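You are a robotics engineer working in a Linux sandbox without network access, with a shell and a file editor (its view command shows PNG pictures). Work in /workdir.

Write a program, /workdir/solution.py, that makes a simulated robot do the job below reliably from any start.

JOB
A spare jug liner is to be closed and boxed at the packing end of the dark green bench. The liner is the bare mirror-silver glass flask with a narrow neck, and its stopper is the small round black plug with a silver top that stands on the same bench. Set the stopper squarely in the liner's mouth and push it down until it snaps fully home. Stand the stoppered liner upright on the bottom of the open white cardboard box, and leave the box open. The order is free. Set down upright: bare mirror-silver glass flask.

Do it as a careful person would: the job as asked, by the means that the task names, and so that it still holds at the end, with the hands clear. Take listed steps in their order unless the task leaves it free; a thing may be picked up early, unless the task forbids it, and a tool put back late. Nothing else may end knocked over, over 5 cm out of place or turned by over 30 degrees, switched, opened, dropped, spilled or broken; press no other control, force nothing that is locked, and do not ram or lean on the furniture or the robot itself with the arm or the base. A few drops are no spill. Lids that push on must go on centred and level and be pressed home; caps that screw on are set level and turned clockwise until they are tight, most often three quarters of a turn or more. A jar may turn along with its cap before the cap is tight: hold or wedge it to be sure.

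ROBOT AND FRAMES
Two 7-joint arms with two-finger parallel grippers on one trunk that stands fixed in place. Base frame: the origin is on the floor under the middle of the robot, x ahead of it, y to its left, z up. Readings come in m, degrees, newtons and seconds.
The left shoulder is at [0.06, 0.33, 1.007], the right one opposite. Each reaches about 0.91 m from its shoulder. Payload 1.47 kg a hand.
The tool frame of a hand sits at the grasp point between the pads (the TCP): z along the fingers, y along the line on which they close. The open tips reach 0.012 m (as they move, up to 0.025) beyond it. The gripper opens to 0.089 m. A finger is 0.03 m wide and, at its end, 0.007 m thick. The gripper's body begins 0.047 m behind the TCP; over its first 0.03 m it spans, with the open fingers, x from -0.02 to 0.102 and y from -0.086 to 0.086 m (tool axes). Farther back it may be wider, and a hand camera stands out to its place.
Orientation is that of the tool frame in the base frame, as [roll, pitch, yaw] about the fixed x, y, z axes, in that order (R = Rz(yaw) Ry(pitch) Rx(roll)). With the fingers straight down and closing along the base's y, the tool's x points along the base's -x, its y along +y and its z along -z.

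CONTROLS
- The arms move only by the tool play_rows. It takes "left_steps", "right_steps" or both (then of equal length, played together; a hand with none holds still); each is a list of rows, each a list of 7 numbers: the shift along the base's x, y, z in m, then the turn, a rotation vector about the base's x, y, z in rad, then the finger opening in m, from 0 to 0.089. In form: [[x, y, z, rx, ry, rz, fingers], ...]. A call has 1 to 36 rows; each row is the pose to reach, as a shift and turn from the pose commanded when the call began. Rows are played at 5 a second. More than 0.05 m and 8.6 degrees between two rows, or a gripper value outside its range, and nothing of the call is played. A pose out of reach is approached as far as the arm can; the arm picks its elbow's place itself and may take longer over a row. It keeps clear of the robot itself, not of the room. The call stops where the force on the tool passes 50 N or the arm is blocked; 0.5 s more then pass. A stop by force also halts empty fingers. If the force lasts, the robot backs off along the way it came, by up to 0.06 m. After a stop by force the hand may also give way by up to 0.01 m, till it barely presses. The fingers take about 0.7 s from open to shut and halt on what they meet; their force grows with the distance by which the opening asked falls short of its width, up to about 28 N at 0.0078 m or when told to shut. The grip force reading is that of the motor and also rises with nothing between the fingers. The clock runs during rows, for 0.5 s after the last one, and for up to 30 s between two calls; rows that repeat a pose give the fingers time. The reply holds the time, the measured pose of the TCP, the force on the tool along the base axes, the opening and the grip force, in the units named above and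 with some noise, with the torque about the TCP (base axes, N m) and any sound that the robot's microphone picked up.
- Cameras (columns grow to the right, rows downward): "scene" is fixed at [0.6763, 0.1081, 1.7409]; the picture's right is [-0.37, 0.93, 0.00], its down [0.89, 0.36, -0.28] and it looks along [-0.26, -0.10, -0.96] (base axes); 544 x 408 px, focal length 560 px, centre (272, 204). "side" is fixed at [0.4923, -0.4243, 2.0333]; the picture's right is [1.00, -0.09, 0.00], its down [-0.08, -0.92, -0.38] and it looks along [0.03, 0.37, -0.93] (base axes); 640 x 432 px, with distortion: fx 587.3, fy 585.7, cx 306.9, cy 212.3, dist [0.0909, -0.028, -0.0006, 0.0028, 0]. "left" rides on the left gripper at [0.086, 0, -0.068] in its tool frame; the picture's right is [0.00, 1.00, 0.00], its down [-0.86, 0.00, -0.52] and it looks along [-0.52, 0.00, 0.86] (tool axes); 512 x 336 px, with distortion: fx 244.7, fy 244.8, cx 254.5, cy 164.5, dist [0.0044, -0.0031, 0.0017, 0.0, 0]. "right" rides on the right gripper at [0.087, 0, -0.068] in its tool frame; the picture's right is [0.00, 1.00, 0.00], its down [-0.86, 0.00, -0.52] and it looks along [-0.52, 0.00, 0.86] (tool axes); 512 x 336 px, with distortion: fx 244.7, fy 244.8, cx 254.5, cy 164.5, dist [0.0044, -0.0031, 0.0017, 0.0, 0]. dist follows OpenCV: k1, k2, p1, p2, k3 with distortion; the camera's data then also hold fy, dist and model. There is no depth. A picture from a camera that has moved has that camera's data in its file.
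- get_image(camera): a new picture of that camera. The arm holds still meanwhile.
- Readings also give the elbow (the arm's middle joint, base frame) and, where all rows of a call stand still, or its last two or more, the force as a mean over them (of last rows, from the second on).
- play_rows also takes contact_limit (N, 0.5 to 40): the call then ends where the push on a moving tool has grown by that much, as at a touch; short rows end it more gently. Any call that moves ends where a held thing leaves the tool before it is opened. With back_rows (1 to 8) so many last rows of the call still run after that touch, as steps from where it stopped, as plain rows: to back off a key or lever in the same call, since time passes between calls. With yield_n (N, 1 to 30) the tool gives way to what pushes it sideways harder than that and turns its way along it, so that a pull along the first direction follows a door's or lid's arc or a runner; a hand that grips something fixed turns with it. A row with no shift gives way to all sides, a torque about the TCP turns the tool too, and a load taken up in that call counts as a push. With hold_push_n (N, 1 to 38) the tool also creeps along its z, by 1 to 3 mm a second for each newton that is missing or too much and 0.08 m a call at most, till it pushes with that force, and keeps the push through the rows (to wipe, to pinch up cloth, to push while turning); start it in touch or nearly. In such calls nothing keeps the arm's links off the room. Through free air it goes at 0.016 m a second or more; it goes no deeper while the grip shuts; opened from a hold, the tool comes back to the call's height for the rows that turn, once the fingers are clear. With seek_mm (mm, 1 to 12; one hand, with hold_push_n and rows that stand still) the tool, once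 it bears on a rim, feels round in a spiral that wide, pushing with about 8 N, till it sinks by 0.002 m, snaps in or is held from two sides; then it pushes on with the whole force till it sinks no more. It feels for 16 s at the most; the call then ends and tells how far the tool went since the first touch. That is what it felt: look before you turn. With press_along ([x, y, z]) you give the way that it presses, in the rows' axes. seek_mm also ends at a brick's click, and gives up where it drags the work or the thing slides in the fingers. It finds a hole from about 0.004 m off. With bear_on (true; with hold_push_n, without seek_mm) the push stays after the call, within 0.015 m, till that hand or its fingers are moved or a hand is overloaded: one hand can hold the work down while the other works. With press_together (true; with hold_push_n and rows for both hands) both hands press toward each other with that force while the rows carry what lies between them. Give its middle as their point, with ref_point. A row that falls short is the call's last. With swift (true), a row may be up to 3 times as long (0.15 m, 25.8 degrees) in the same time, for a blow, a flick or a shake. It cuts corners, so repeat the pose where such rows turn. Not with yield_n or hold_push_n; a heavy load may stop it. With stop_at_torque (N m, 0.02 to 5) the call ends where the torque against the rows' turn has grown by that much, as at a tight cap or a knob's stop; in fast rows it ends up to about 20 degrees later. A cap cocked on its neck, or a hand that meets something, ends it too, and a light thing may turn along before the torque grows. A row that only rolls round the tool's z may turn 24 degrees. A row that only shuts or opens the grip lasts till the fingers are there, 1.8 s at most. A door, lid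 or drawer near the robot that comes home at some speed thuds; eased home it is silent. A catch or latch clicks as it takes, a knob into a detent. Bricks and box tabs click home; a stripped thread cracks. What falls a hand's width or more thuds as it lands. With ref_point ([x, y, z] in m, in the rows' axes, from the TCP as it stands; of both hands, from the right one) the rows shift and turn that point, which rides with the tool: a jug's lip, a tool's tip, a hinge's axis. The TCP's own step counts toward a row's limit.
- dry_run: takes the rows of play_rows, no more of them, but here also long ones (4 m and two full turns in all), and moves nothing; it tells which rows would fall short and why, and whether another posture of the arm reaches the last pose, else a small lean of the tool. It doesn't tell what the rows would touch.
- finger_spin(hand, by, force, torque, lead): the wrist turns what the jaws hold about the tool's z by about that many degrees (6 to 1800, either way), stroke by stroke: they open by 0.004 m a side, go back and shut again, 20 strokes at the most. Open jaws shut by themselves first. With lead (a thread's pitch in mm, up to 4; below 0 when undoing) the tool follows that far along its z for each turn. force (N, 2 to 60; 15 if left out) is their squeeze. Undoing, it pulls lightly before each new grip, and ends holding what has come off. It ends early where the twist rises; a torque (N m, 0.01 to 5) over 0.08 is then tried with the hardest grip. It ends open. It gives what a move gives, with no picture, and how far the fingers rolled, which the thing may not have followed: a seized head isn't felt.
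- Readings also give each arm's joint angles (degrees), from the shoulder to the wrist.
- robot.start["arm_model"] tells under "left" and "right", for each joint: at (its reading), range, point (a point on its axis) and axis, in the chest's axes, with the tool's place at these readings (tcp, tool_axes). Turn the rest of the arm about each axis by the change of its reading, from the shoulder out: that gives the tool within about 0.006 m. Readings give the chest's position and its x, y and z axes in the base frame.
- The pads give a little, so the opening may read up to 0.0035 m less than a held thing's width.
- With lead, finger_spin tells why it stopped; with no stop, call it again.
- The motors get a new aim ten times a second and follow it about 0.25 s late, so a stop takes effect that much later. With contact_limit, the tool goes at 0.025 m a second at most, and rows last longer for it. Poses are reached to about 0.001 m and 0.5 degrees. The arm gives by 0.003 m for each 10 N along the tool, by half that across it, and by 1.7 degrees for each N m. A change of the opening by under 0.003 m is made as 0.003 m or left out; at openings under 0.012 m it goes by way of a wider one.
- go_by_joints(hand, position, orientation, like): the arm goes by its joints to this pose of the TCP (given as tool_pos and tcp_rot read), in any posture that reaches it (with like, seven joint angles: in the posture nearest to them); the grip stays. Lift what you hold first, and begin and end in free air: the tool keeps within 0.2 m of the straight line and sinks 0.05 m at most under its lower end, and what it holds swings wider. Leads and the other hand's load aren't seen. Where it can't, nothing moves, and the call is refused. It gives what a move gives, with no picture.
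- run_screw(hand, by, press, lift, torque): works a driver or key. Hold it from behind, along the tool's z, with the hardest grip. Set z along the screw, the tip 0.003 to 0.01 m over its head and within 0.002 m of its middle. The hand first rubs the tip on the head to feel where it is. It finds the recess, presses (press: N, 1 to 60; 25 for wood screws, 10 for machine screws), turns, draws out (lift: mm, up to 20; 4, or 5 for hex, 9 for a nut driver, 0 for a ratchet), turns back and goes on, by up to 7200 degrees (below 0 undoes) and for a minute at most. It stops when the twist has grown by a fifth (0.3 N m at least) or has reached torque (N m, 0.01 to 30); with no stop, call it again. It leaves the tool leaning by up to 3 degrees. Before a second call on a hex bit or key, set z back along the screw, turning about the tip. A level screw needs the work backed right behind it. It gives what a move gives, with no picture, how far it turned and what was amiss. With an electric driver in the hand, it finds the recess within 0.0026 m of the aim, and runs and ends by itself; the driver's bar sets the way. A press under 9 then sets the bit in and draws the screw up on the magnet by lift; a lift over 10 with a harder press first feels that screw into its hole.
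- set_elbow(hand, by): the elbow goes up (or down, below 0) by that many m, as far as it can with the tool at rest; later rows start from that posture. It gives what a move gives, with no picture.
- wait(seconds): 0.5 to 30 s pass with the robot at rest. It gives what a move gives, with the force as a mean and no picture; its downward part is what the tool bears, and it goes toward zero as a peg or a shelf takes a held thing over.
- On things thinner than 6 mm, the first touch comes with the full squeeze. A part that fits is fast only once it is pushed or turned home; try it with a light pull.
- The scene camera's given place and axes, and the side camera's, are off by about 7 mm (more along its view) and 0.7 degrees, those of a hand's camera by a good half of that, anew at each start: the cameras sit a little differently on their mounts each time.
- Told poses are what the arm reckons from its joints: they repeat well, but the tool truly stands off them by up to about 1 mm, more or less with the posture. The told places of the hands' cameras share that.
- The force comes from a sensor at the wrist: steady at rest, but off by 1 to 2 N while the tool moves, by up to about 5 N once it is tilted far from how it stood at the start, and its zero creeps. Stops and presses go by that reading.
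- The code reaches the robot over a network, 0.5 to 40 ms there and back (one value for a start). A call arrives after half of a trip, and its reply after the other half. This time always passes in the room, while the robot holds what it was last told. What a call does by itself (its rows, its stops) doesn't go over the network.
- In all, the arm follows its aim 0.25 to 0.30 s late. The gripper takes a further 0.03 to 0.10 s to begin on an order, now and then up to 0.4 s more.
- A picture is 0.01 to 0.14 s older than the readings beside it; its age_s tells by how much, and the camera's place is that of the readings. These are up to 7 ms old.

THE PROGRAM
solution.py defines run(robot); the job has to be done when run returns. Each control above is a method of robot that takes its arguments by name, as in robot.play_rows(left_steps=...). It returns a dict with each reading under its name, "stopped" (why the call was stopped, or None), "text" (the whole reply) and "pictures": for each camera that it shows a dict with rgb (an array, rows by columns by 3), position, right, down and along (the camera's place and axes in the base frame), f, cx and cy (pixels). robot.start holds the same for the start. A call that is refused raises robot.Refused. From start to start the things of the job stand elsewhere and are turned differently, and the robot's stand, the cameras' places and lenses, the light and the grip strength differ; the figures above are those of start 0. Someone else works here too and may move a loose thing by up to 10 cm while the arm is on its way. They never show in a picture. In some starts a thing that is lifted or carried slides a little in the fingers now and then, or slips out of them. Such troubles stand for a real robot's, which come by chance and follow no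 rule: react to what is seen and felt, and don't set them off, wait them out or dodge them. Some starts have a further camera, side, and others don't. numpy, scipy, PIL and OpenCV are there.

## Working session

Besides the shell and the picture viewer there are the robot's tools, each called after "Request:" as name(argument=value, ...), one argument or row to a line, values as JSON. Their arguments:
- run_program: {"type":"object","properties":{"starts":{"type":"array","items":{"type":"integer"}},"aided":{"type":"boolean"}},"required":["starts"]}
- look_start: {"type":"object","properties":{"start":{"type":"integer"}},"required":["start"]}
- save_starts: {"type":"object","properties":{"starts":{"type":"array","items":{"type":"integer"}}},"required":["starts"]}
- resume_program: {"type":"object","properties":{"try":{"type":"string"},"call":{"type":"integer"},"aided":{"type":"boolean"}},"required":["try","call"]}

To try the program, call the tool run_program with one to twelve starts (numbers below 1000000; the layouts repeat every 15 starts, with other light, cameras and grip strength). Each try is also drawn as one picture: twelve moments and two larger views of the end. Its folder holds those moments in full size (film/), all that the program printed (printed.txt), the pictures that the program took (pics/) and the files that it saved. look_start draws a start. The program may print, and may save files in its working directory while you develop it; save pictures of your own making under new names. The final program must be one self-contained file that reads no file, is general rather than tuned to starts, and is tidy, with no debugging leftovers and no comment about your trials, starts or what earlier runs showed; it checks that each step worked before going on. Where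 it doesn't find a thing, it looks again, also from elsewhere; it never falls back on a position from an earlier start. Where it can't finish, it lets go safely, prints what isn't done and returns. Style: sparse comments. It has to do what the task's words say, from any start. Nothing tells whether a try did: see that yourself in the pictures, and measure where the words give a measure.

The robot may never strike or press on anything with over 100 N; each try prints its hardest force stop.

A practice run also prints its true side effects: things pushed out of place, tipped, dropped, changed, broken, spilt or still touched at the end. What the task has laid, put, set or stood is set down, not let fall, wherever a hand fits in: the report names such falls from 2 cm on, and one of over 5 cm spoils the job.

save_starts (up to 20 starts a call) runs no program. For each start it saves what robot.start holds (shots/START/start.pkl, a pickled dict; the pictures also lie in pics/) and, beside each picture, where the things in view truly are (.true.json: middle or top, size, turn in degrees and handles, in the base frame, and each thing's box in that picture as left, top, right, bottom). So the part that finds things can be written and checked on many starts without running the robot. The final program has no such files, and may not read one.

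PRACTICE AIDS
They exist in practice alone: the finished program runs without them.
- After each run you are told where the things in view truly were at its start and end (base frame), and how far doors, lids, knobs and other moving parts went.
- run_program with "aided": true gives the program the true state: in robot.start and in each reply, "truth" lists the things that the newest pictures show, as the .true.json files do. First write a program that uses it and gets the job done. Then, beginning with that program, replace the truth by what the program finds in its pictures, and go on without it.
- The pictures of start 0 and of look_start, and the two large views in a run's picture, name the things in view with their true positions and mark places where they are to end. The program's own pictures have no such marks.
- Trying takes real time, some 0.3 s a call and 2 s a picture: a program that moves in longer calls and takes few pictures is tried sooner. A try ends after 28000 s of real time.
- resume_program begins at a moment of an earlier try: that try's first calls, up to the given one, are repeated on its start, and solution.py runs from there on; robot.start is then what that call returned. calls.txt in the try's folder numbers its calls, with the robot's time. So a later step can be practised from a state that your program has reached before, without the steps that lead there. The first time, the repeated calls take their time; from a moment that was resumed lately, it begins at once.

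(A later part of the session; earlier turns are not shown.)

```bash
cd /workdir; cat src/g_job.py
```

```text
# ---------------------------------------------------------------- the job

SURVEYS = [{'left': [(0.70, 0.32, 0), (0.62, 0.10, 0)], 'right': [(0.64, -0.02, 0), (0.66, -0.27, 0)]},
           {'left': [(0.62, 0.25, 120), (0.60, -0.02, 170)], 'right': [(0.60, 0.05, 150), (0.64, -0.2, 110)]}]
NEARBY = grid(np.arange(-12, 13) * 0.0015, np.arange(-12, 13) * 0.0015, [0])
SLIDES = grid(np.arange(-6, 7) * 0.0015, (-0.002, 0, 0.002), np.arange(-11, 6) * 0.0015, [0])
SWINGS = grid(np.arange(-7, 8) * 0.002, np.arange(-7, 8) * 0.002, [0], np.arange(-9, 10, 3))
BOX_SHIFTS = grid(np.arange(-5, 6) * 0.003, np.arange(-5, 6) * 0.003, (-3, 0, 3), [0], [0], [0], [0])
HOPS = sorted(0.0016 * grid(range(-3, 4), range(-3, 4)) @ heading([0, 60]), key=np.linalg.norm)[:31]


def footing(place):
    return Track(place, [0.05, 0.05, 0.0006])


class Job:
    def __init__(self, robot):
        self.robot, self.world = robot, World()
        self.hands = [Hand(robot, name, self.world) for name in ('left', 'right')]
        self.cameras = {name: Camera(0.008 if name in ('left', 'right') else 0.014)
                        for name in ('left', 'right', 'scene', *robot.start['pictures'])}
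        self.closed = self.boxed = False
        self.origin, self.mirages, self.setbacks = None, [], []

    # ---- looking

    def look(self, name):
        camera = self.cameras[name]
        view = View(self.robot.get_image(camera=name)['pictures'][name], camera.mount, camera.doubt)
        for hand in self.hands:
            view.blind(hand.jaws() if hand.name == name else hand.body())
        return view

    def look_at(self, hand, target, distance, yaw, skip=(), tilt=0):
        """Bring the hand's camera to a view of the target; a load is measured and left out of the view."""
        hand.travel(plan_view(hand, target, distance, yaw, skip, tilt))
        return self.look_past_load(hand)

    def look_past_load(self, hand):
        view = self.look(hand.name)
        if hand.grip is not None:
            self.measure_grip(hand, view)
            view.blind(carried(hand.load, *hand.measured()))
        return view

    def measure_grip(self, hand, view):
        if not hand.holds():
            raise Setback('the stopper has left the fingers')
        shape = stopper_shape(in_hand(*hand.measured()))

        def match(turned, spread):
            start = nudge(shape, hand.grip + [0, 0, 0, turned], view, SLIDES)
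            return fit(shape, start, [0.005, 0.0007, 0.005, spread], [view])

        grip, support = match(0, 0.01)
        if support < 0.55 or np.linalg.norm(grip[:3]) > 0.003:
            other = max((match(turned, 3) for turned in range(-15, 16, 3)), key=lambda found: found[1])
            if other[1] > support + 0.06:
                grip, support = other
        if support > 0.3:
            hand.hold(grip, self.closed)

    def locate(self, hand, shape, track, view):
        """Refine the place of a standing thing, and the camera's mount with it."""
        camera = self.cameras[hand.name]
        spread = [0.01, 0.01, 0.005, *track.spread[3:]]
        place, support = fit(shape, nudge(shape, track.values, view, NEARBY), spread, [view])
        seen_before = any(t is track for t, _ in camera.sightings)
        allowed = 0.006 if camera.calibrated else 0.018
        if support < 0.42 or (seen_before and np.linalg.norm((place - track.values)[:2]) > allowed):
            raise Setback('a thing is not where it was seen before')
        camera.learn(track, Sighting(shape, place, view))
        return track.values.copy()

    def walk_round(self, hand, shape, foot, height):
        """Look at a standing thing from three sides, which calibrates the hand's camera; gives its track."""
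        camera, track = self.cameras[hand.name], footing(foot)
        for yaw in hand.yaws(foot)[[16, 9, 2][2 * camera.calibrated:]]:
            self.locate(hand, shape, track, self.look_at(hand, track.values + height * UP, 0.16, yaw))
        camera.calibrated = True
        return track

    def refit_box(self, views, spread):
        box, support = fit(Box(), nudge(Box(), self.world.box, views[-1], BOX_SHIFTS), spread, views, (6, 4, 3, 2))
        if support < 0.4:
            raise Setback('the box is not where it was seen before')
        self.world.box = box

    def inspect_box(self, hand):
        top = np.array([*self.world.box[:2], BENCH + 0.22])
        self.refit_box([self.look_at(hand, top, 0.3, hand.pose[3], ('box',))], [0.01, 0.01, 3, 2, 6, 2, 6])

    def survey(self):
        """Find everything afresh, from further places if need be."""
        for hand in self.hands:
            hand.park()
        views = [self.look(name) for name in self.cameras if name not in ('left', 'right')]
        for stations in SURVEYS:
            self.world.forget()
            for hand in self.hands:
                if hand.grip is None:
                    for x, y, aside in stations[hand.name]:
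                        target = np.array([x, y, BENCH + 0.1])
                        views.append(self.look_at(hand, target, 0.45, hand.bearing(target) + hand.side * (35 + aside)))
                    hand.park()
            missing = self.interpret(views)
            if not missing:
                return
        self.mirages.clear()
        raise Setback(f'the {missing} was not found')

    def interpret(self, views):
        """Fill the world from these views; gives the name of a thing that they do not show."""
        world = self.world
        yaws = np.arange(0, 180, 4.0)
        score, index, x, y = search(views, [box_template(yaw) for yaw in yaws], BENCH_AREA, 0.005, 2)[0]
        if score < 0.3:
            return 'box'
        near = [view for view in views if view.doubt < 0.01]
        world.box = fit(Box(), [x, y, yaws[index], *FLAP_ANGLES], [0.008, 0.008, 2, 1, 4, 1, 4], near, (7, 5, 3))[0]
        world.edge, jugs = find_edge(near), find_jugs(views, world.box)
        world.jugs = spatial.cKDTree(jugs) if len(jugs) else None

        def best(templates, usual, cell=0.002, slack=1, barred=()):
            """The best match as a share of a usual true one's score, with its template and place."""
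            for score, index, x, y in search(views, templates, BENCH_AREA, cell, slack):
                in_jug = world.jugs is not None and world.jugs.query([x, y, BENCH + 0.11])[0] < 0.02
                if not in_jug and all(np.hypot(x - px, y - py) > 0.03 for px, py in barred):
                    return score / usual, index, np.array([x, y, BENCH])
            return 0, 0, None

        holding = self.holder() is not None
        if holding and self.closed:
            return None
        cap, headings, guesses = [(CAP[1], 0), (DOME, -1)], np.arange(0, 360, 10.0), {}
        if not holding:
            guesses['closed'] = best([ring_template(BENCH + SEATED, cap)], 0.37)
        if not self.closed:
            guesses['open'] = best([ring_template(BENCH, [(RIM, -1), (MOUTH, 1)])], 0.53)
            guesses['lying'] = best([lying_template(yaw) for yaw in headings], 0.6, 0.004, 2, self.mirages)
        state = max(guesses, key=lambda name: guesses[name][0])
        share, index, place = guesses[state]
        if share < 0.63:
            return 'liner'
        if state == 'closed':
            self.closed = True
            self.place_stopper(place + SEATED * UP)
            return None
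        if state == 'lying':
            world.fallen = np.array([*place[:2], BENCH + LINER_RADIUS, headings[index]])
        else:
            world.liner = place
        if not holding:
            share, _, place = best([ring_template(BENCH, cap)], 0.35, barred=self.mirages)
            if share < 0.63:
                place = find_dark_spot(views, world, self.mirages)
            if place is None:
                return 'stopper'
            if share < 0.63 or self.setbacks:
                world.tipped = resting(place)
            else:
                world.stopper = place
        return None

    # ---- handling

    def choose_hand(self, plan_place, prepare):
        """The hand for the next carry, once its own camera has seen what matters."""
        prepared = []
        while True:
            hand, pose, free = plan_transfer(self.hands, plan_place)
            self.other(hand).park()
            if hand in prepared:
                return hand, pose
            prepare(hand, free)
            prepared.append(hand)

    def place_stopper(self, foot):
        self.world.stopper = foot
        if self.closed:
            self.world.liner = foot - SEATED * UP

    def take(self, hand, pose, plan_place):
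        """Grip the stopper by its cap and lift it; gives the weight that came with it."""
        world, shape, track = self.world, stopper_shape(), footing(self.world.stopper)
        view = self.look_at(hand, world.stopper + 0.05 * UP, 0.15, pose[3])
        self.place_stopper(self.locate(hand, shape, track, view))
        pose = plan_transfer([hand], plan_place)[1]
        hand.travel(raised(pose, 0.05))
        self.place_stopper(self.locate(hand, shape, track, self.look(hand.name)))
        pose[:2] = world.stopper[:2]
        empty = hand.force()
        hand.move([raised(pose, 0.04), pose], step=0.012, contact_limit=5)
        hand.grasp('cap', CAP_WIDTH - 0.005, CAP_WIDTH + 0.005)
        self.origin = world.stopper.copy()
        self.measure_first_grip(hand, pose[4])
        world.stopper = None
        if self.closed:
            world.liner = None
        hand.move(raised(hand.pose, 0.015), step=0.006)
        return (empty - hand.force())[2]

    def measure_first_grip(self, hand, tilt):
        """The stopper still stands, centred by the jaws, which also tells about the camera's mount."""
        view, shape = self.look(hand.name), stopper_shape(in_hand(*hand.measured()))
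        height = self.world.stopper[2] + GRIP_HEIGHT - hand.measured()[0][2]
        track = Track([0, 0, height, tilt], [0.005, 0.0005, 0.0007, 0.5])
        grip, support = fit(shape, nudge(shape, track.values, view, SLIDES), [0.005, 0.002, 0.004, 0.5], [view])
        if support > 0.4 and np.abs(grip - track.values)[:3].max() < 0.005:
            self.cameras[hand.name].learn(track, Sighting(shape, grip, view))
        hand.hold(track.values.copy(), self.closed)

    def put_back(self, hand):
        """Set what the hand holds down on the bench."""
        world = self.world
        _, pose, free = plan_set_down(hand, hand.grip, self.origin, self.closed)
        if free < 0.001:
            raise Setback('there is no room to set the load down')
        hand.travel(raised(pose, 0.035))
        hand.touch_down(raised(pose, -0.012))
        foot, axes = in_hand(*hand.aim)(hand.grip)
        if self.closed:
            self.place_stopper(np.append(foot[:2], BENCH + SEATED))
        else:
            world.tipped = resting(foot + GRIP_HEIGHT * axes[:, 2])
        hand.let_go()

    def plan_end(self, hand, plan_place):
        _, end, free = plan_place(hand, hand.grip, hand.pose[3])
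        if free < 0.001:
            self.put_back(hand)
            raise Setback('the grip leaves no room for the hand')
        return end

    def identify(self, shape, guesses, offsets, spread, target, distance, enough):
        """The best fit among these guesses in a close view of something that has been knocked over."""
        hand = max(self.hands, key=lambda hand: hand.side * target[1])
        self.other(hand).park()
        for yaw in hand.yaws(target)[[2, 8, 14]]:
            view = self.look_at(hand, target, distance, yaw)
            values, support = max((fit(shape, nudge(shape, guess, view, offsets), spread, [view], (6, 4, 3, 2))
                                   for guess in np.array(guesses)), key=lambda found: found[1])
            if support > enough:
                return values
        self.mirages.append(guesses[0][:2])
        raise Setback('a thing does not lie where it seemed to')

    def locate_fallen(self):
        mouth = self.world.fallen
        self.world.fallen = self.identify(lying_shape(), [mouth], SWINGS, [0.01, 0.01, 0.001, 6],
                                          mouth[:3] - 0.04 * heading(mouth[3]), 0.24, 0.38)

    def locate_tipped(self):
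        """Find out how the stopper rests."""
        world, place = self.world, self.world.tipped[:2]
        guesses = [resting(place), resting(place, ON_HEAD), *(resting(place, ON_SIDE, yaw) for yaw in range(0, 360, 15))]
        world.tipped = self.identify(stopper_shape(tipped), guesses, 1.5 * NEARBY, [0.01, 0.01, 0.001, 8, 5],
                                     np.append(place, BENCH + 0.03), 0.18, 0.45)
        if world.tipped[4] > 60:
            world.stopper, world.tipped = np.append(world.tipped[:2], BENCH), None

    def move_stopper(self):
        """Set the stopper down in a free place: more upright if a grip allows that, else just as it rests."""
        world = self.world
        cap = resting(world.stopper) if world.tipped is None else world.tipped
        middle = cap[:3] - 0.012 * tipped(cap)[1][:, 2]
        plan = plan_upturn(self.hands, cap) or plan_upturn(self.hands, resting(middle))
        if plan is None:
            raise Setback('no hand has room to take the stopper')
        hand, pose, grip = plan
        self.other(hand).park()
        hand.travel(raised(pose, 0.06))
        hand.move(pose, step=0.01, contact_limit=4)
        hand.grasp('stopper', 0.045, 0.08)
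        self.origin, world.stopper, world.tipped = cap, None, None
        hand.hold(grip)
        hand.move(raised(hand.pose, 0.03), step=0.01)
        self.put_back(hand)
        self.locate_tipped()

    def reach_for_lip(self):
        for hand, point, path in plan_righting(self.hands):
            self.other(hand).park()
            hand.set_point(point)
            if hand.route(path[0])[1]:
                hand.travel(path[0])
                if hand.reaches(path[1:]):
                    return hand, path
            hand.hold(None)
        raise Setback('no hand has room to stand the liner up')

    def stand_liner_up(self):
        """Take a lying liner by its lip and roll it upright on its round bottom."""
        world = self.world
        self.locate_fallen()
        if world.distance(world.fallen[:3], ('bench', 'box', 'liner')) < 0.13 and not plan_righting(self.hands):
            self.move_stopper()
        hand, path = self.reach_for_lip()
        hand.fingers(RELEASE)
        hand.move(path[1], step=0.008, contact_limit=4)
        hand.grasp("liner's lip", LIP_WIDTH - 0.005, LIP_WIDTH + 0.008)
        hand.move(path[2:], step=0.01, twist=3)
        hand.follow(raised(path[-1], -0.008), step=0.002, contact_limit=3)
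        world.fallen, world.liner = None, np.array([*path[-1, :2], BENCH])
        hand.fingers(LIP_WIDTH + 0.008)
        hand.let_go(RELEASE)
        hand.fingers(WIDE)

    def close_liner(self, hand):
        world, rim = self.world, rim_shape()

        def prepare(hand, free):
            world.liner = self.walk_round(hand, rim, world.liner, LINER_HEIGHT).values.copy()
            if free < 0.018 and box_distance(world.liner + LINER_HEIGHT * UP, world.box) < 0.15:
                self.inspect_box(hand)

        if hand is None:
            hand, pose = self.choose_hand(plan_insert, prepare)
            self.take(hand, pose, plan_insert)
        else:
            prepare(hand, 1)
        view = self.look_at(hand, world.liner + LINER_HEIGHT * UP, 0.185, self.plan_end(hand, plan_insert)[3])
        world.liner = self.locate(hand, rim, footing(world.liner), view)
        end = self.plan_end(hand, plan_insert)
        hand.travel(raised(end, 0.04))
        self.enter_mouth(hand, end)
        snapped = hand.press(33)
        self.closed = True
        self.place_stopper(np.array([*hand.pose[:2], BENCH + SEATED]))
        hand.let_go()
        if not snapped:
            self.press_with_tips(hand)

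    def enter_mouth(self, hand, end):
        """Lower the plug into the mouth; where it lands on the rim, feel round for the opening."""
        above = 0.021
        if 0 < fit(rim_shape(), self.world.liner, [0.001] * 3, [self.look_past_load(hand)])[1] < 0.0:
            raise Setback('the mouth is no longer under the plug')
        hand.follow(raised(np.append(end[:4], hand.grip[3]), above), step=0.005, contact_limit=3)
        self.look_past_load(hand)
        for hop in HOPS:
            aim = np.array([*(end[:3] + hop), end[3], hand.grip[3]])
            hand.move([raised(hand.pose, end[2] + above - hand.pose[2]), raised(aim, above)], step=0.005)
            hand.trim()
            height = hand.touch_down(raised(aim, -0.01)) - 0.01
            if height > 0.006:
                self.look_past_load(hand)
                height = hand.pose[2] - end[2]
            if -0.005 < height < 0.007:
                return
            if not 0 < height < 0.021:
                break
            above = height + 0.004
        hand.move(raised(hand.pose, 0.03), step=0.01)
        self.cameras[hand.name].reset()
        raise Setback('the plug did not find the mouth')

    def press_with_tips(self, hand):
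        """Push on the stopper's top with the shut fingers, which cannot slide along it."""
        tilt = hand.pose[4]
        hand.fingers(0)
        hand.set_point([0.011 * np.clip(tilt / 10, -1, 1), 0, 0.025])
        top = np.array([*(self.world.stopper + STOPPER_HEIGHT * UP), *hand.pose[3:]])
        hand.move(raised(top, 0.018), step=0.01)
        if not hand.follow(raised(top, -0.008), step=0.003, contact_limit=3):
            hand.press(38)
        hand.move(raised(top, 0.04), step=0.01)
        hand.set_point(np.zeros(3))
        hand.fingers(WIDE)

    def box_liner(self, hand):
        world = self.world

        def prepare(hand, _):
            if not self.cameras[hand.name].calibrated:
                self.place_stopper(self.walk_round(hand, stopper_shape(), world.stopper, 0.05).values.copy())
            self.inspect_box(hand)

        if hand is None:
            hand, pose = self.choose_hand(plan_boxing, prepare)
            if self.take(hand, pose, plan_boxing) < 1.5:
                if hand.holds():
                    self.closed, world.liner = False, self.origin - SEATED * UP
                    hand.hold(hand.grip)
                    hand.move(raised(hand.pose, 0.03), step=0.01)
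                raise Setback('the liner did not come up with its stopper')
        hand.travel(raised(self.plan_end(hand, plan_boxing), BOX_RISE))
        self.refit_box([self.look_past_load(hand)], [0.005, 0.005, 1.5, 1, 1, 1, 1])
        end = self.plan_end(hand, plan_boxing)
        hand.travel(raised(end, BOX_RISE))
        hand.move(raised(end, 0.035), step=0.015, twist=3, contact_limit=7)
        self.look_past_load(hand)
        if abs(hand.grip[3] - end[4]) > 4:
            raise Setback('the liner has swung in the fingers')
        if hand.touch_down(raised(end, -0.012)) > 0.042:
            raise Setback('the liner came to rest above the bottom of the box')
        self.place_stopper(np.array([*end[:2], BENCH + BOX_FLOOR + SEATED]))
        hand.let_go(RELEASE)
        hand.move(raised(hand.pose, 0.06), step=0.02)
        self.locate(hand, stopper_shape(), footing(world.stopper), self.look(hand.name))

    def stands_in_box(self):
        box, liner = self.world.box, self.world.liner
        if liner is None or not self.closed:
            return False
        offset = liner - [*box[:2], 0]
        return abs(offset @ heading(box[2])) < 0.06 and abs(offset @ heading(box[2] + 90)) < 0.04

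    def other(self, hand):
        return self.hands[hand is self.hands[0]]

    def holder(self):
        return next((hand for hand in self.hands if hand.grip is not None), None)

    def work(self):
        world = self.world
        self.survey()
        if world.fallen is not None and self.holder():
            self.put_back(self.holder())
        if world.tipped is not None:
            self.locate_tipped()
        if world.fallen is not None:
            self.stand_liner_up()
        for _ in range(4):
            if world.tipped is not None:
                self.move_stopper()
        if world.tipped is not None:
            raise Setback('the stopper does not stay upright')
        if not self.closed:
            self.close_liner(self.holder())
        if not self.stands_in_box():
            self.box_liner(self.holder())
        self.boxed = self.stands_in_box()

    def back_off(self):
        """Let things settle, open a hand that has lost its load, and rise clear of the bench."""
        for hand in self.hands:
            hand.force()
            if hand.opening == 0 and not (hand.grip is not None and hand.holds()):
                hand.call('wait', seconds=2)
                hand.hold(None)
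                hand.fingers(RELEASE)
            if hand.grip is None:
                hand.hold(None)
            clear = TRAVEL_HEIGHT - (0 if hand.grip is None else 0.08)
            if hand.pose[2] < clear - 0.005:
                above = raised(hand.pose, clear - hand.pose[2])
                hand.follow(hand.route(above)[0], step=0.02)
            hand.opening = WIDE if hand.grip is None else 0


def run(robot):
    job = Job(robot)
    for _ in range(7):
        try:
            job.back_off()
            job.work()
            break
        except (Setback, ValueError, cv2.error) as setback:
            job.setbacks.append(setback)
            print(f'Setback: {setback}.')
    for step in (lambda: job.holder() and job.put_back(job.holder()), job.back_off, *(hand.park for hand in job.hands)):
        try:
            step()
        except (Setback, ValueError, cv2.error) as setback:
            print(f'While clearing up: {setback}.')
    if job.boxed:
        print('Done: the stoppered liner stands upright in the open box.')
    else:
        print(f'Not done: the liner is not {"" if job.closed else "stoppered and not "}standing in the box.')
```

```bash
cd /workdir; cat src/a_head.py src/b_world.py src/c_hand.py
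```

```text
"""Close a glass jug liner with its stopper and stand it in the open box.

Things are found by matching their known shapes to the pictures. Every grip, view and path is
searched for reach and clearance. The stopper is pressed home on the bench, and the liner is
then carried by it.
"""
import itertools

import cv2
import numpy as np
from scipy import ndimage, spatial
from scipy.spatial.transform import Rotation

UP = np.array([0.0, 0.0, 1.0])
BENCH, BENCH_AREA = 0.75, ((0.42, 0.86), (-0.5, 0.5))
FREE_STRIP = (0.045, 0.15)
TRAVEL_HEIGHT, FAR = 1.15, 0.15

# Round things as stacks of (radius, bottom, top) cylinders, and their edges as (radius, height).
LINER_HEIGHT = 0.151
LINER_SOLID = [(0.05, 0.0, 0.115), (0.037, 0.115, 0.132), (0.026, 0.132, LINER_HEIGHT)]
STOPPER_HEIGHT, CAP_WIDTH = 0.055, 0.07
STOPPER_SOLID = [(0.016, 0.0, 0.021), (0.028, 0.021, 0.04), (0.035, 0.04, STOPPER_HEIGHT)]
RIM, MOUTH, DOME = (0.02315, 0.1497), (0.0171, 0.1485), (0.02074, 0.0537)
CAP = [(0.0338, 0.04), (0.0347, 0.0483), (0.0317, 0.0525)]
COLLAR = [(0.028, 0.04), (0.0274, 0.0222)]
PLUG = [(0.0159, 0.021), (0.0159, 0.0007)]

# The liner as (radius, height): its profile, spheres that fill it, and its bright part when it lies.
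NECK = [RIM, (0.0235, 0.146), (0.021, 0.134)]
BODY = [(0.021, 0.001), (0.034, 0.011), (0.041, 0.02), (0.0445, 0.029), (0.046, 0.038), (0.0467, 0.048),
        (0.0467, 0.058), (0.0465, 0.069), (0.046, 0.08), (0.045, 0.091), (0.0428, 0.1), (0.0395, 0.109),
        (0.034, 0.118), (0.022, 0.133)]
LINER_SPHERES = [(0.05, 0.046), (0.051, 0.068), (0.049, 0.09), (0.033, 0.122)]
LINER_OUTLINE = [(0.02, 0.002), (0.036, 0.012), (0.043, 0.03), (0.043, 0.095), (0.021, 0.135), (0.021, 0.15)]
LINER_RADIUS, BOTTOM_CURVE, LIP_HEIGHT, LIP_WIDTH = 0.046, 0.042, 0.1475, 0.047

# Heights over a thing's foot: of the grip on the stopper; of the stopper's foot and the belly on the liner.
GRIP_HEIGHT, SEATED, BELLY = 0.046, 0.138, 0.07

# How the stopper can rest, as (height of its cap's middle, rise of its axis in degrees).
UPRIGHT, ON_SIDE, ON_HEAD = (GRIP_HEIGHT, 90), (0.0355, 24), (0.009, -90)

# Box walls as (direction, distance from the middle, half length, height); flaps hinge on top.
BOX_WALLS = [(0, 0.0925, 0.073, 0.215), (90, 0.0725, 0.093, 0.218),
             (180, 0.0925, 0.073, 0.215), (270, 0.0725, 0.093, 0.218)]
FLAP_LENGTH, FLAP_INSET, FLAP_ANGLES = 0.0745, 0.0035, (40, 30, 40, 30)
BOX_FLOOR, BOX_RISE = 0.003, 0.26

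WIDE, RELEASE = 0.089, 0.082
CAMERA_MOUNT = np.array([0.086, 0.0, -0.068])
MOUNT_SPREAD = [0.002, 0.002, 0.004, 0.004, 0.004, 0.004]
FEWEST_MARKS = 20
WRIST_REACH, WRIST_BACK, WRIST_OFFSET = 0.634, 0.247, 0.076
UPPER_ARM, FOREARM, ELBOW_SWING = 0.2977, 0.3511, 30
FOREARM_RADII = np.array([0.06, 0.06, 0.07, 0.09, 0.115])


class Setback(Exception):
    """A step did not work; the job goes on from a fresh look."""


def unit(v):
    return v / np.maximum(np.linalg.norm(v, axis=-1, keepdims=True), 1e-9)


def heading(degrees):
    a = np.radians(degrees)
    return np.stack([np.cos(a), np.sin(a), np.zeros_like(a)], -1)


def turn(vector):
    return Rotation.from_rotvec(vector).as_matrix()


def grid(*axes):
    return np.array(list(itertools.product(*axes)), float)


def raised(pose, height):
    return pose + [0, 0, height, 0, 0]


# ---------------------------------------------------------------- shapes and clearance

def box_plates(box):
    """Walls, then flaps, as (middle of the lower edge, along, up, half length, height).

    A box is [x, y, yaw, four flap angles].
    """
    walls, flaps = [], []
    for (angle, distance, half, height), flap in zip(BOX_WALLS, np.radians(box[3:])):
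        out, along = heading(box[2] + angle), heading(box[2] + angle + 90)
        foot = np.array([box[0], box[1], BENCH]) + distance * out
        walls.append((foot, along, UP, half, height))
        flaps.append((foot + height * UP, along, np.cos(flap) * UP + np.sin(flap) * out,
                      half - FLAP_INSET, FLAP_LENGTH))
    return walls + flaps


def box_distance(points, box):
    nearest = np.full(points.shape[:-1], np.inf)
    for foot, along, up, half, height in box_plates(box):
        axes = np.stack([along, up, np.cross(along, up)], 1)
        local = points @ axes - (foot + up * height / 2) @ axes
        beyond = np.maximum(np.abs(local) - [half, height / 2, 0], 0)
        nearest = np.minimum(nearest, np.einsum('...i,...i', beyond, beyond))
    return np.sqrt(nearest) - 0.0015


def standing(foot):
    return np.asarray(foot), np.eye(3)


def lying(mouth):
    """The foot and axes of a liner on its side, from the [x, y, z, heading] of its mouth."""
    axis = heading(mouth[3])
    return mouth[:3] - LINER_HEIGHT * axis, np.column_stack([np.cross(UP, axis), UP, axis])


def tipped(cap):
    """The foot and axes of a stopper, from the [x, y, z, heading, rise] of its cap."""
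    axes = Rotation.from_euler('yz', [90 - cap[4], cap[3]], degrees=True).as_matrix()
    return cap[:3] - GRIP_HEIGHT * axes[:, 2], axes


def resting(place, rest=UPRIGHT, yaw=0):
    """The cap of a stopper that rests like this on the bench."""
    return np.array([*place[:2], BENCH + rest[0], yaw, rest[1]])


def solid_distance(points, solid, foot, axes):
    local = (points - foot) @ axes
    height, radius = local[..., 2], np.linalg.norm(local[..., :2], axis=-1)
    return np.min([np.hypot(np.maximum(radius - r, 0),
                            np.maximum(np.maximum(low - height, height - high), 0))
                   for r, low, high in solid], 0)


class World:
    """Where things are believed to be: the bench's edge, the box, the feet of liner and stopper, the jugs.

    A fallen liner is known by its mouth instead, a stopper that may be tipped by its cap.
    Until the box is known, all the space that it could take up counts as filled.
    """

    def __init__(self):
        self.edge = None
        self.forget()

    def forget(self):
        self.box = self.liner = self.fallen = self.stopper = self.tipped = self.jugs = None

    def distance(self, points, skip=()):
        found = [np.full(points.shape[:-1], FAR)]
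        if 'bench' not in skip:
            before = 0 if self.edge is None else np.maximum(self.edge - 0.03 - points[..., 0], 0)
            found.append(points[..., 2] - BENCH + np.minimum(before, 0.08))
        if self.box is None:
            found.append(np.hypot(np.maximum(BENCH_AREA[0][0] - points[..., 0], 0),
                                  np.maximum(points[..., 2] - BENCH - 0.29, 0)))
        elif 'box' not in skip:
            found.append(box_distance(points, self.box))
        for name, solid, place, values in (('liner', LINER_SOLID, standing, self.liner),
                                           ('liner', LINER_SOLID, lying, self.fallen),
                                           ('stopper', STOPPER_SOLID, standing, self.stopper),
                                           ('stopper', STOPPER_SOLID, tipped, self.tipped)):
            if values is not None and name not in skip:
                found.append(solid_distance(points, solid, *place(values)))
        if self.jugs is not None:
            found.append(self.jugs.query(points, distance_upper_bound=FAR)[0])
        return np.min(found, 0)


def hand_spheres(opening):
    """The hand as rows of [x, y, z, radius] in the tool frame."""
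    tip, knuckle_y, knuckle_z = (np.interp(opening, [0, 0.07, WIDE], v) for v in
                                 ([0.025, 0.02, 0.014], [0.045, 0.07, 0.077], [-0.05, -0.056, -0.064]))
    finger = opening / 2 + 0.006
    rows = [(0.092, 0, -0.078, 0.021), (0.07, 0, -0.096, 0.01), (0.05, 0, -0.11, 0.01),
            (-0.038, 0, -0.095, 0.024), (0, 0, -0.07, 0.028), (0, 0, -0.17, 0.043),
            (0, 0, -0.21, 0.043), (0, 0, -0.25, 0.045)]
    for s in (-1, 1):
        rows += [(x, s * finger, tip - back, 0.008) for x in (-0.009, 0.009)
                 for back in (0.006, 0.022, 0.038)]
        rows += [(0, s * knuckle_y, knuckle_z, 0.011),
                 (0, s * (knuckle_y + finger) / 2, (knuckle_z + tip - 0.04) / 2, 0.013),
                 (0, s * 0.027, -0.07, 0.029), (0, s * 0.021, -0.1, 0.034), (0, s * 0.013, -0.133, 0.039),
                 (0.015, s * 0.042, -0.056, 0.012), (-0.015, s * 0.042, -0.056, 0.012)]
    return np.array(rows)


def gripped(grip):
    """The stopper's foot and axes in the tool frame.

    A grip is the cap's [ahead, across, up] from the TCP, and the tool's tilt that holds it upright.
    """
    upright = turn([0, np.radians(grip[3] - 180), 0])
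    return upright @ (grip[:3] - GRIP_HEIGHT * UP), upright


def load_of(grip, with_liner):
    """The point by which a load is steered, and the load as spheres, in the tool frame."""
    rows = [(0, 0, 0.013, 0.019), (0, 0, 0.034, 0.03)]
    rows += [(0.025 * x, 0.025 * y, 0.047, 0.012) for x, y, _ in heading(np.arange(0, 360, 45))]
    if with_liner:
        rows += [(0, 0, height - SEATED, radius) for radius, height in LINER_SPHERES]
    foot, upright = gripped(grip)
    return foot + with_liner * (BELLY - SEATED) * upright[:, 2], carried(np.array(rows), foot, upright)


def carried(spheres, origin, axes):
    return np.column_stack([origin + spheres[:, :3] @ axes.T, spheres[:, 3]])


# ---------------------------------------------------------------- arms

class Hand:
    """One arm. A pose is [x, y, z, yaw, tilt] of a point that rides with the tool.

    Tilt is about the closing line. A pose out of reach leans toward the shoulder about that point.
    """

    def __init__(self, robot, name, world):
        self.robot, self.name, self.world = robot, name, world
        self.side = 1 if name == 'left' else -1
        self.reading = dict(robot.start)
        self.shoulder = (np.array(self.reading['chest position'])
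                         + self.reading['arm_model'][name]['point'][0])
        self.aim = self.measured()
        self.opening, self.width = WIDE, CAP_WIDTH
        self.point, self.grip, self.load = np.zeros(3), None, None
        self.snapped = False
        tcp, (_, across, along) = self.aim[0], self.aim[1].T
        yaw = self.wound(np.degrees(np.arctan2(-across[0], across[1])) + 20 * self.side, tcp) - 20 * self.side
        self.pose = np.array([*tcp, yaw, np.degrees(np.arctan2(along @ heading(yaw), -along[2]))])

    def call(self, control, **arguments):
        try:
            reply = getattr(self.robot, control)(**arguments)
        except self.robot.Refused as refusal:
            raise Setback(f'the robot refused a move: {refusal}') from None
        self.reading.update(reply)
        self.snapped |= 'snap' in str(reply.get('heard'))

    def read(self, key):
        return np.array(self.reading[f'{self.name}_{key}'])

    def measured(self):
        return self.read('tool_pos'), Rotation.from_euler('xyz', self.read('tcp_rot'), degrees=True).as_matrix()

    def bearing(self, place):
        return np.degrees(np.arctan2(*(np.asarray(place)[..., :2] - self.shoulder[:2]).T[::-1]))

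    def yaws(self, place, step=15):
        """The yaws that the last joint allows over this place."""
        return self.bearing(place) + self.side * np.arange(35, 336, step)

    def wound(self, yaw, place):
        """This yaw within the turn that the last joint has over this place."""
        return self.bearing(place) + self.side * (self.side * (yaw - self.bearing(place)) % 360)

    def wrist(self, tcp, axes):
        along = axes[..., 2]
        flange = tcp - WRIST_BACK * along
        home = self.shoulder - flange
        return flange + WRIST_OFFSET * unit(home - np.sum(home * along, -1, keepdims=True) * along)

    def frames(self, poses, point=None):
        """The TCPs, tool axes, leans and wrist distances of these poses."""
        poses = np.atleast_2d(poses)
        point = self.point if point is None else point
        place = poses[:, :3]
        angles = np.column_stack([180 - poses[:, 4], poses[:, 3]])
        upright = Rotation.from_euler('yz', angles, degrees=True).as_matrix()
        hinge = np.cross(unit((place - self.shoulder) * [1, 1, 0]), UP)

        def leaned(rows, lean):
            axes = turn(hinge[rows] * np.radians(lean)[:, None]) @ upright[rows]
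            tcp = place[rows] - axes @ point
            return tcp, axes, np.linalg.norm(self.wrist(tcp, axes) - self.shoulder, axis=1)

        every, lean = np.arange(len(poses)), np.zeros(len(poses))
        far = every[leaned(every, lean)[2] > WRIST_REACH]
        if len(far):
            low, high = np.zeros(len(far)), np.full(len(far), 40.0)
            for _ in range(7):
                middle = (low + high) / 2
                short = leaned(far, middle)[2] > WRIST_REACH
                low, high = np.where(short, middle, low), np.where(short, high, middle)
            lean[far] = high
        tcp, axes, stretch = leaned(every, lean)
        return tcp, axes, lean, stretch

    def elbow(self, wrist, swing):
        """The elbow's place when it is swung outward from its highest by so many degrees."""
        span = np.linalg.norm(wrist - self.shoulder, axis=-1, keepdims=True)
        along = (wrist - self.shoulder) / span
        part = (span ** 2 + UPPER_ARM ** 2 - FOREARM ** 2) / (2 * span)
        up, swing = unit(UP - along[..., 2:] * along), np.radians(swing)
        aside = np.cos(swing) * up + self.side * np.sin(swing) * np.cross(up, along)
        return self.shoulder + part * along + np.sqrt(np.maximum(UPPER_ARM ** 2 - part ** 2, 0)) * aside

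    def wrist_turns(self, tcp, axes):
        """Whether the last joint is off its stops and the wrist is not stretched straight."""
        wrist = self.wrist(tcp, axes)
        x, y, z = np.einsum('ni,nij->jn', unit(self.elbow(wrist, ELBOW_SWING / 2) - wrist), axes)
        return (np.abs(np.degrees(np.arctan2(y, x))) > 28) & (np.abs(z) < 0.95)

    def forearm_clearance(self, tcp, axes, skip):
        wrist = self.wrist(tcp, axes)
        centres = np.linspace(wrist, self.elbow(wrist, ELBOW_SWING), len(FOREARM_RADII), axis=1)
        return (self.world.distance(centres, skip) - FOREARM_RADII).min(1)

    def clearance(self, tcp, axes, spheres, skip=()):
        centres = tcp[:, None] + spheres[:, :3] @ axes.transpose(0, 2, 1)
        return (self.world.distance(centres, skip) - spheres[:, 3]).min(1)

    def room(self, poses, skip=(), point=None, load=None, opening=None):
        """Clearance (below 0 where out of reach), lean and wrist distance at each pose."""
        tcp, axes, lean, stretch = self.frames(poses, point)
        load = self.load if load is None else load
        opening = opening or (WIDE if load is None else CAP_WIDTH)
        free = np.minimum(self.clearance(tcp, axes, hand_spheres(opening), skip),
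                          self.forearm_clearance(tcp, axes, skip))
        if load is not None:
            free = np.minimum(free, self.clearance(tcp, axes, load, (*skip, 'bench')))
        steep = np.abs(np.atleast_2d(poses)[:, 4]) < 46
        reachable = (stretch <= WRIST_REACH + 0.002) & (stretch > 0.25) & (steep | self.wrist_turns(tcp, axes))
        return np.where(reachable, free, -0.1), lean, stretch

    def path_room(self, paths, point, load):
        """The least clearance along each path with the liner; below 0 where it would pitch by leaning."""
        free = np.full(len(paths), -0.1)
        if len(paths):
            poses = paths.reshape(-1, 5)
            tcp, axes, lean, _ = self.frames(poses, point)
            pitch = lean * np.cos(np.radians(poses[:, 3] - self.bearing(poses)))
            able = ((np.abs(pitch) < 5) & (lean < 30) & self.wrist_turns(tcp, axes)).reshape(len(paths), -1).all(1)
            if able.any():
                room = self.room(paths[able].reshape(-1, 5), ('liner',), point, load, RELEASE)[0]
                free[able] = room.reshape(able.sum(), -1).min(1)
        return free

    def set_point(self, point):
        self.point = np.array(point, float)
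        self.pose[:3] = self.aim[0] + self.aim[1] @ self.point

    def hold(self, grip, with_liner=False):
        """Note how the stopper sits in the fingers; None for an empty hand."""
        self.grip = grip
        point, self.load = (np.zeros(3), None) if grip is None else load_of(grip, with_liner)
        self.set_point(point)

    def body(self):
        """The hand, its load and the arm as spheres in the base frame."""
        tcp, axes = self.measured()
        own = hand_spheres(self.read('opening'))
        joints = [self.wrist(tcp, axes), self.read('elbow'), self.shoulder]
        links = np.concatenate([np.linspace(a, b, 7) for a, b in zip(joints, joints[1:])])
        return np.vstack([carried(own if self.load is None else np.vstack([own, self.load]), tcp, axes),
                          np.column_stack([links, np.full(len(links), 0.06)])])

    def jaws(self):
        own = hand_spheres(self.read('opening'))
        return carried(own[(np.abs(own[:, 1]) > 0.03) & (own[:, 3] < 0.014)], *self.measured())

    def steps(self, tcps, axes):
        turns = Rotation.from_matrix(np.array(axes) @ self.aim[1].T).as_rotvec()
        rows = np.column_stack([np.array(tcps) - self.aim[0], turns, np.full(len(turns), self.opening)])
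        return {f'{self.name}_steps': rows.tolist()}

    def reaches(self, path):
        self.call('dry_run', **self.steps(*self.frames(path)[:2]))
        return 'would fall short' not in self.reading['text']

    def play(self, tcps, axes, **options):
        """Send these frames as the rows of one call; tell whether it ran to its end."""
        self.call('play_rows', **self.steps(tcps, axes), **options)
        stopped = self.reading['stopped']
        self.aim = self.measured() if stopped else (np.array(tcps[-1]), np.array(axes[-1]))
        return not stopped

    def follow(self, path, step=0.035, twist=7.0, **options):
        """Move through these poses; tell whether the last one was reached."""
        corners = [self.pose, *np.atleast_2d(path)]
        fine = np.concatenate([np.linspace(a, b, 300) for a, b in zip(corners, corners[1:])])
        tcp, axes = self.frames(fine)[:2]
        tcp, axes = np.vstack([[self.aim[0]], tcp]), np.vstack([[self.aim[1]], axes])
        angle = np.degrees(Rotation.from_matrix(axes[1:] @ axes[:-1].transpose(0, 2, 1)).magnitude())
        effort = np.cumsum(np.maximum(np.linalg.norm(np.diff(tcp, axis=0), axis=1) / step, angle / twist))
        count = int(np.ceil(effort[-1])) + 1
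        marks = np.interp(np.arange(1, count + 2), [0, 1, count, count + 1],
                          [0, 0.5 / count, 1 - 0.5 / count, 1]) * effort[-1]
        picks = np.minimum(np.searchsorted(effort, marks), len(fine) - 1)
        picks[-1] = len(fine) - 1
        swept = np.cumsum(angle)[picks]
        parts = max(int(np.ceil(len(picks) / 36)), int(np.ceil(swept[-1] / 150)))
        while any(np.ptp(s) > 160 for s in np.array_split(swept, parts)):
            parts += 1
        for part in np.array_split(picks, parts):
            done = self.play(tcp[part + 1], axes[part + 1], **options)
            here, turned = self.measured()
            if not done or np.linalg.norm(here - self.aim[0]) > 0.006:
                gap = (np.linalg.norm(tcp[1:] - here, axis=1)
                       + 0.05 * np.linalg.norm(axes[1:] - turned, axis=(1, 2)))
                self.aim, self.pose = (here, turned), fine[gap.argmin()].copy()
                self.set_point(self.point)
                return False
            self.pose = fine[part[-1]].copy()
        return True

    def route(self, goal):
        """The shortest of a family of up-back-and-over paths that keeps its distance, and whether it is clear."""
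        start, goal = self.pose, np.array(goal, float)
        top = max(start[2], goal[2])
        paths = [np.array([start, start, (start + goal) / 2, (start + goal) / 2, goal, goal])]
        for rise, lift, first, last, late in grid((0, 0.05, 0.1, 0.17, 0.25), (0.3, 1), (0, 0.07, 0.15),
                                                  (0, 0.07, 0.15), (0, 1)):
            a, b, c, d = start.copy(), start.copy(), goal.copy(), goal.copy()
            b[2] = c[2] = top + rise
            a[2], d[2] = a[2] + lift * (b[2] - a[2]), d[2] + lift * (c[2] - d[2])
            b[:2] -= first * heading(self.bearing(start))[:2]
            c[:2] -= last * heading(self.bearing(goal))[:2]
            if late and first + last == 0:
                continue
            if late:
                b[0] = c[0] = min(b[0], c[0])
            paths.append(np.array([start, a, b, c, d, goal]))
        lengths = [np.linalg.norm(np.diff(p[:, :3], axis=0), axis=1).sum() for p in paths]
        wanted = min(0.025, self.room([start, goal])[0].min() - 0.003)
        best = (-np.inf, None)
        for index in np.argsort(lengths, kind='stable'):
            path = paths[index]
            counts = [2 + int(np.linalg.norm((b - a) * [1, 1, 1, 0.002, 0.004]) / 0.012)
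                      for a, b in zip(path, path[1:])]
            free = self.room(np.concatenate([np.linspace(a, b, n) for a, b, n in
                                             zip(path, path[1:], counts)]))[0].min()
            if free > best[0] + 0.001:
                best = (free, path[1:])
            if free >= wanted:
                break
        return best[1], best[0] >= min(wanted, 0.004)

    def move(self, path, **options):
        if not self.follow(path, **options):
            raise Setback(f'the {self.name} hand was stopped on its way ({self.reading["stopped"]})')

    def raise_elbow(self):
        if self.read('elbow')[2] < self.elbow(self.wrist(*self.aim), 0.7 * ELBOW_SWING)[2]:
            self.call('set_elbow', hand=self.name, by=0.2)

    def travel(self, goal):
        path, clear = self.route(goal)
        if not clear:
            raise Setback(f'the {self.name} hand has no clear way')
        self.raise_elbow()
        self.move(path, **({} if self.load is None else {'step': 0.025, 'twist': 5}))

    def trim(self):
        """Take out what the tool stands off its aim."""
        wanted, self.aim = self.aim, self.measured()
        self.play([wanted[0]] * 2, [wanted[1]] * 2)

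    def touch_down(self, pose):
        """Sink gently toward this pose; gives the height over it at which the load came to rest."""
        free = self.follow(pose, step=0.003, contact_limit=3)
        if free or not self.holds():
            raise Setback('nothing bore the load where it should have')
        return self.pose[2] - pose[2]

    def fingers(self, opening):
        self.opening = opening
        self.play([self.aim[0]] * 4, [self.aim[1]] * 4)

    def force(self):
        self.call('wait', seconds=0.6)
        return self.read('mean force')

    def grasp(self, part, narrowest, widest):
        self.fingers(0)
        self.width = self.read('opening')
        if not narrowest < self.width < widest:
            raise Setback(f'the fingers did not close on the {part}')

    def holds(self):
        return self.opening == 0 and abs(self.read('opening') - self.width) < 0.005

    def press(self, most):
        """Push straight down in small steps until a snap is heard or the push is too hard; then ease off."""
        (start, level), rest = self.measured(), self.force()
        self.snapped = False
        for _ in range(16):
            here, axes = self.measured()
            shift = (start - here) * [1, 1, 0] - 0.003 * UP
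            self.play([self.aim[0] + shift] * 3, [level @ axes.T @ self.aim[1]] * 3)
            push, sunk = (self.read('mean force') - rest)[2], start[2] - self.measured()[0][2]
            if self.snapped or self.reading['stopped'] or push > most or sunk > 0.009:
                break
        eased = np.array([*start[:2], self.measured()[0][2]])
        self.play([(self.aim[0] + eased) / 2, eased, eased], [self.aim[1], level, level])
        self.set_point(self.point)
        return self.snapped

    def let_go(self, opening=WIDE):
        self.fingers(opening)
        self.hold(None)
        self.move(raised(self.pose, 0.06), step=0.012)

    def park(self):
        goal = np.array([0.33, 0.33 * self.side, TRAVEL_HEIGHT, 70 * self.side, 0])
        if self.grip is not None:
            goal[[2, 4]] = TRAVEL_HEIGHT - 0.08, np.clip(self.grip[3], -40, 40)
        if np.abs(self.pose - goal).max() > 0.005:
            self.travel(goal)
```

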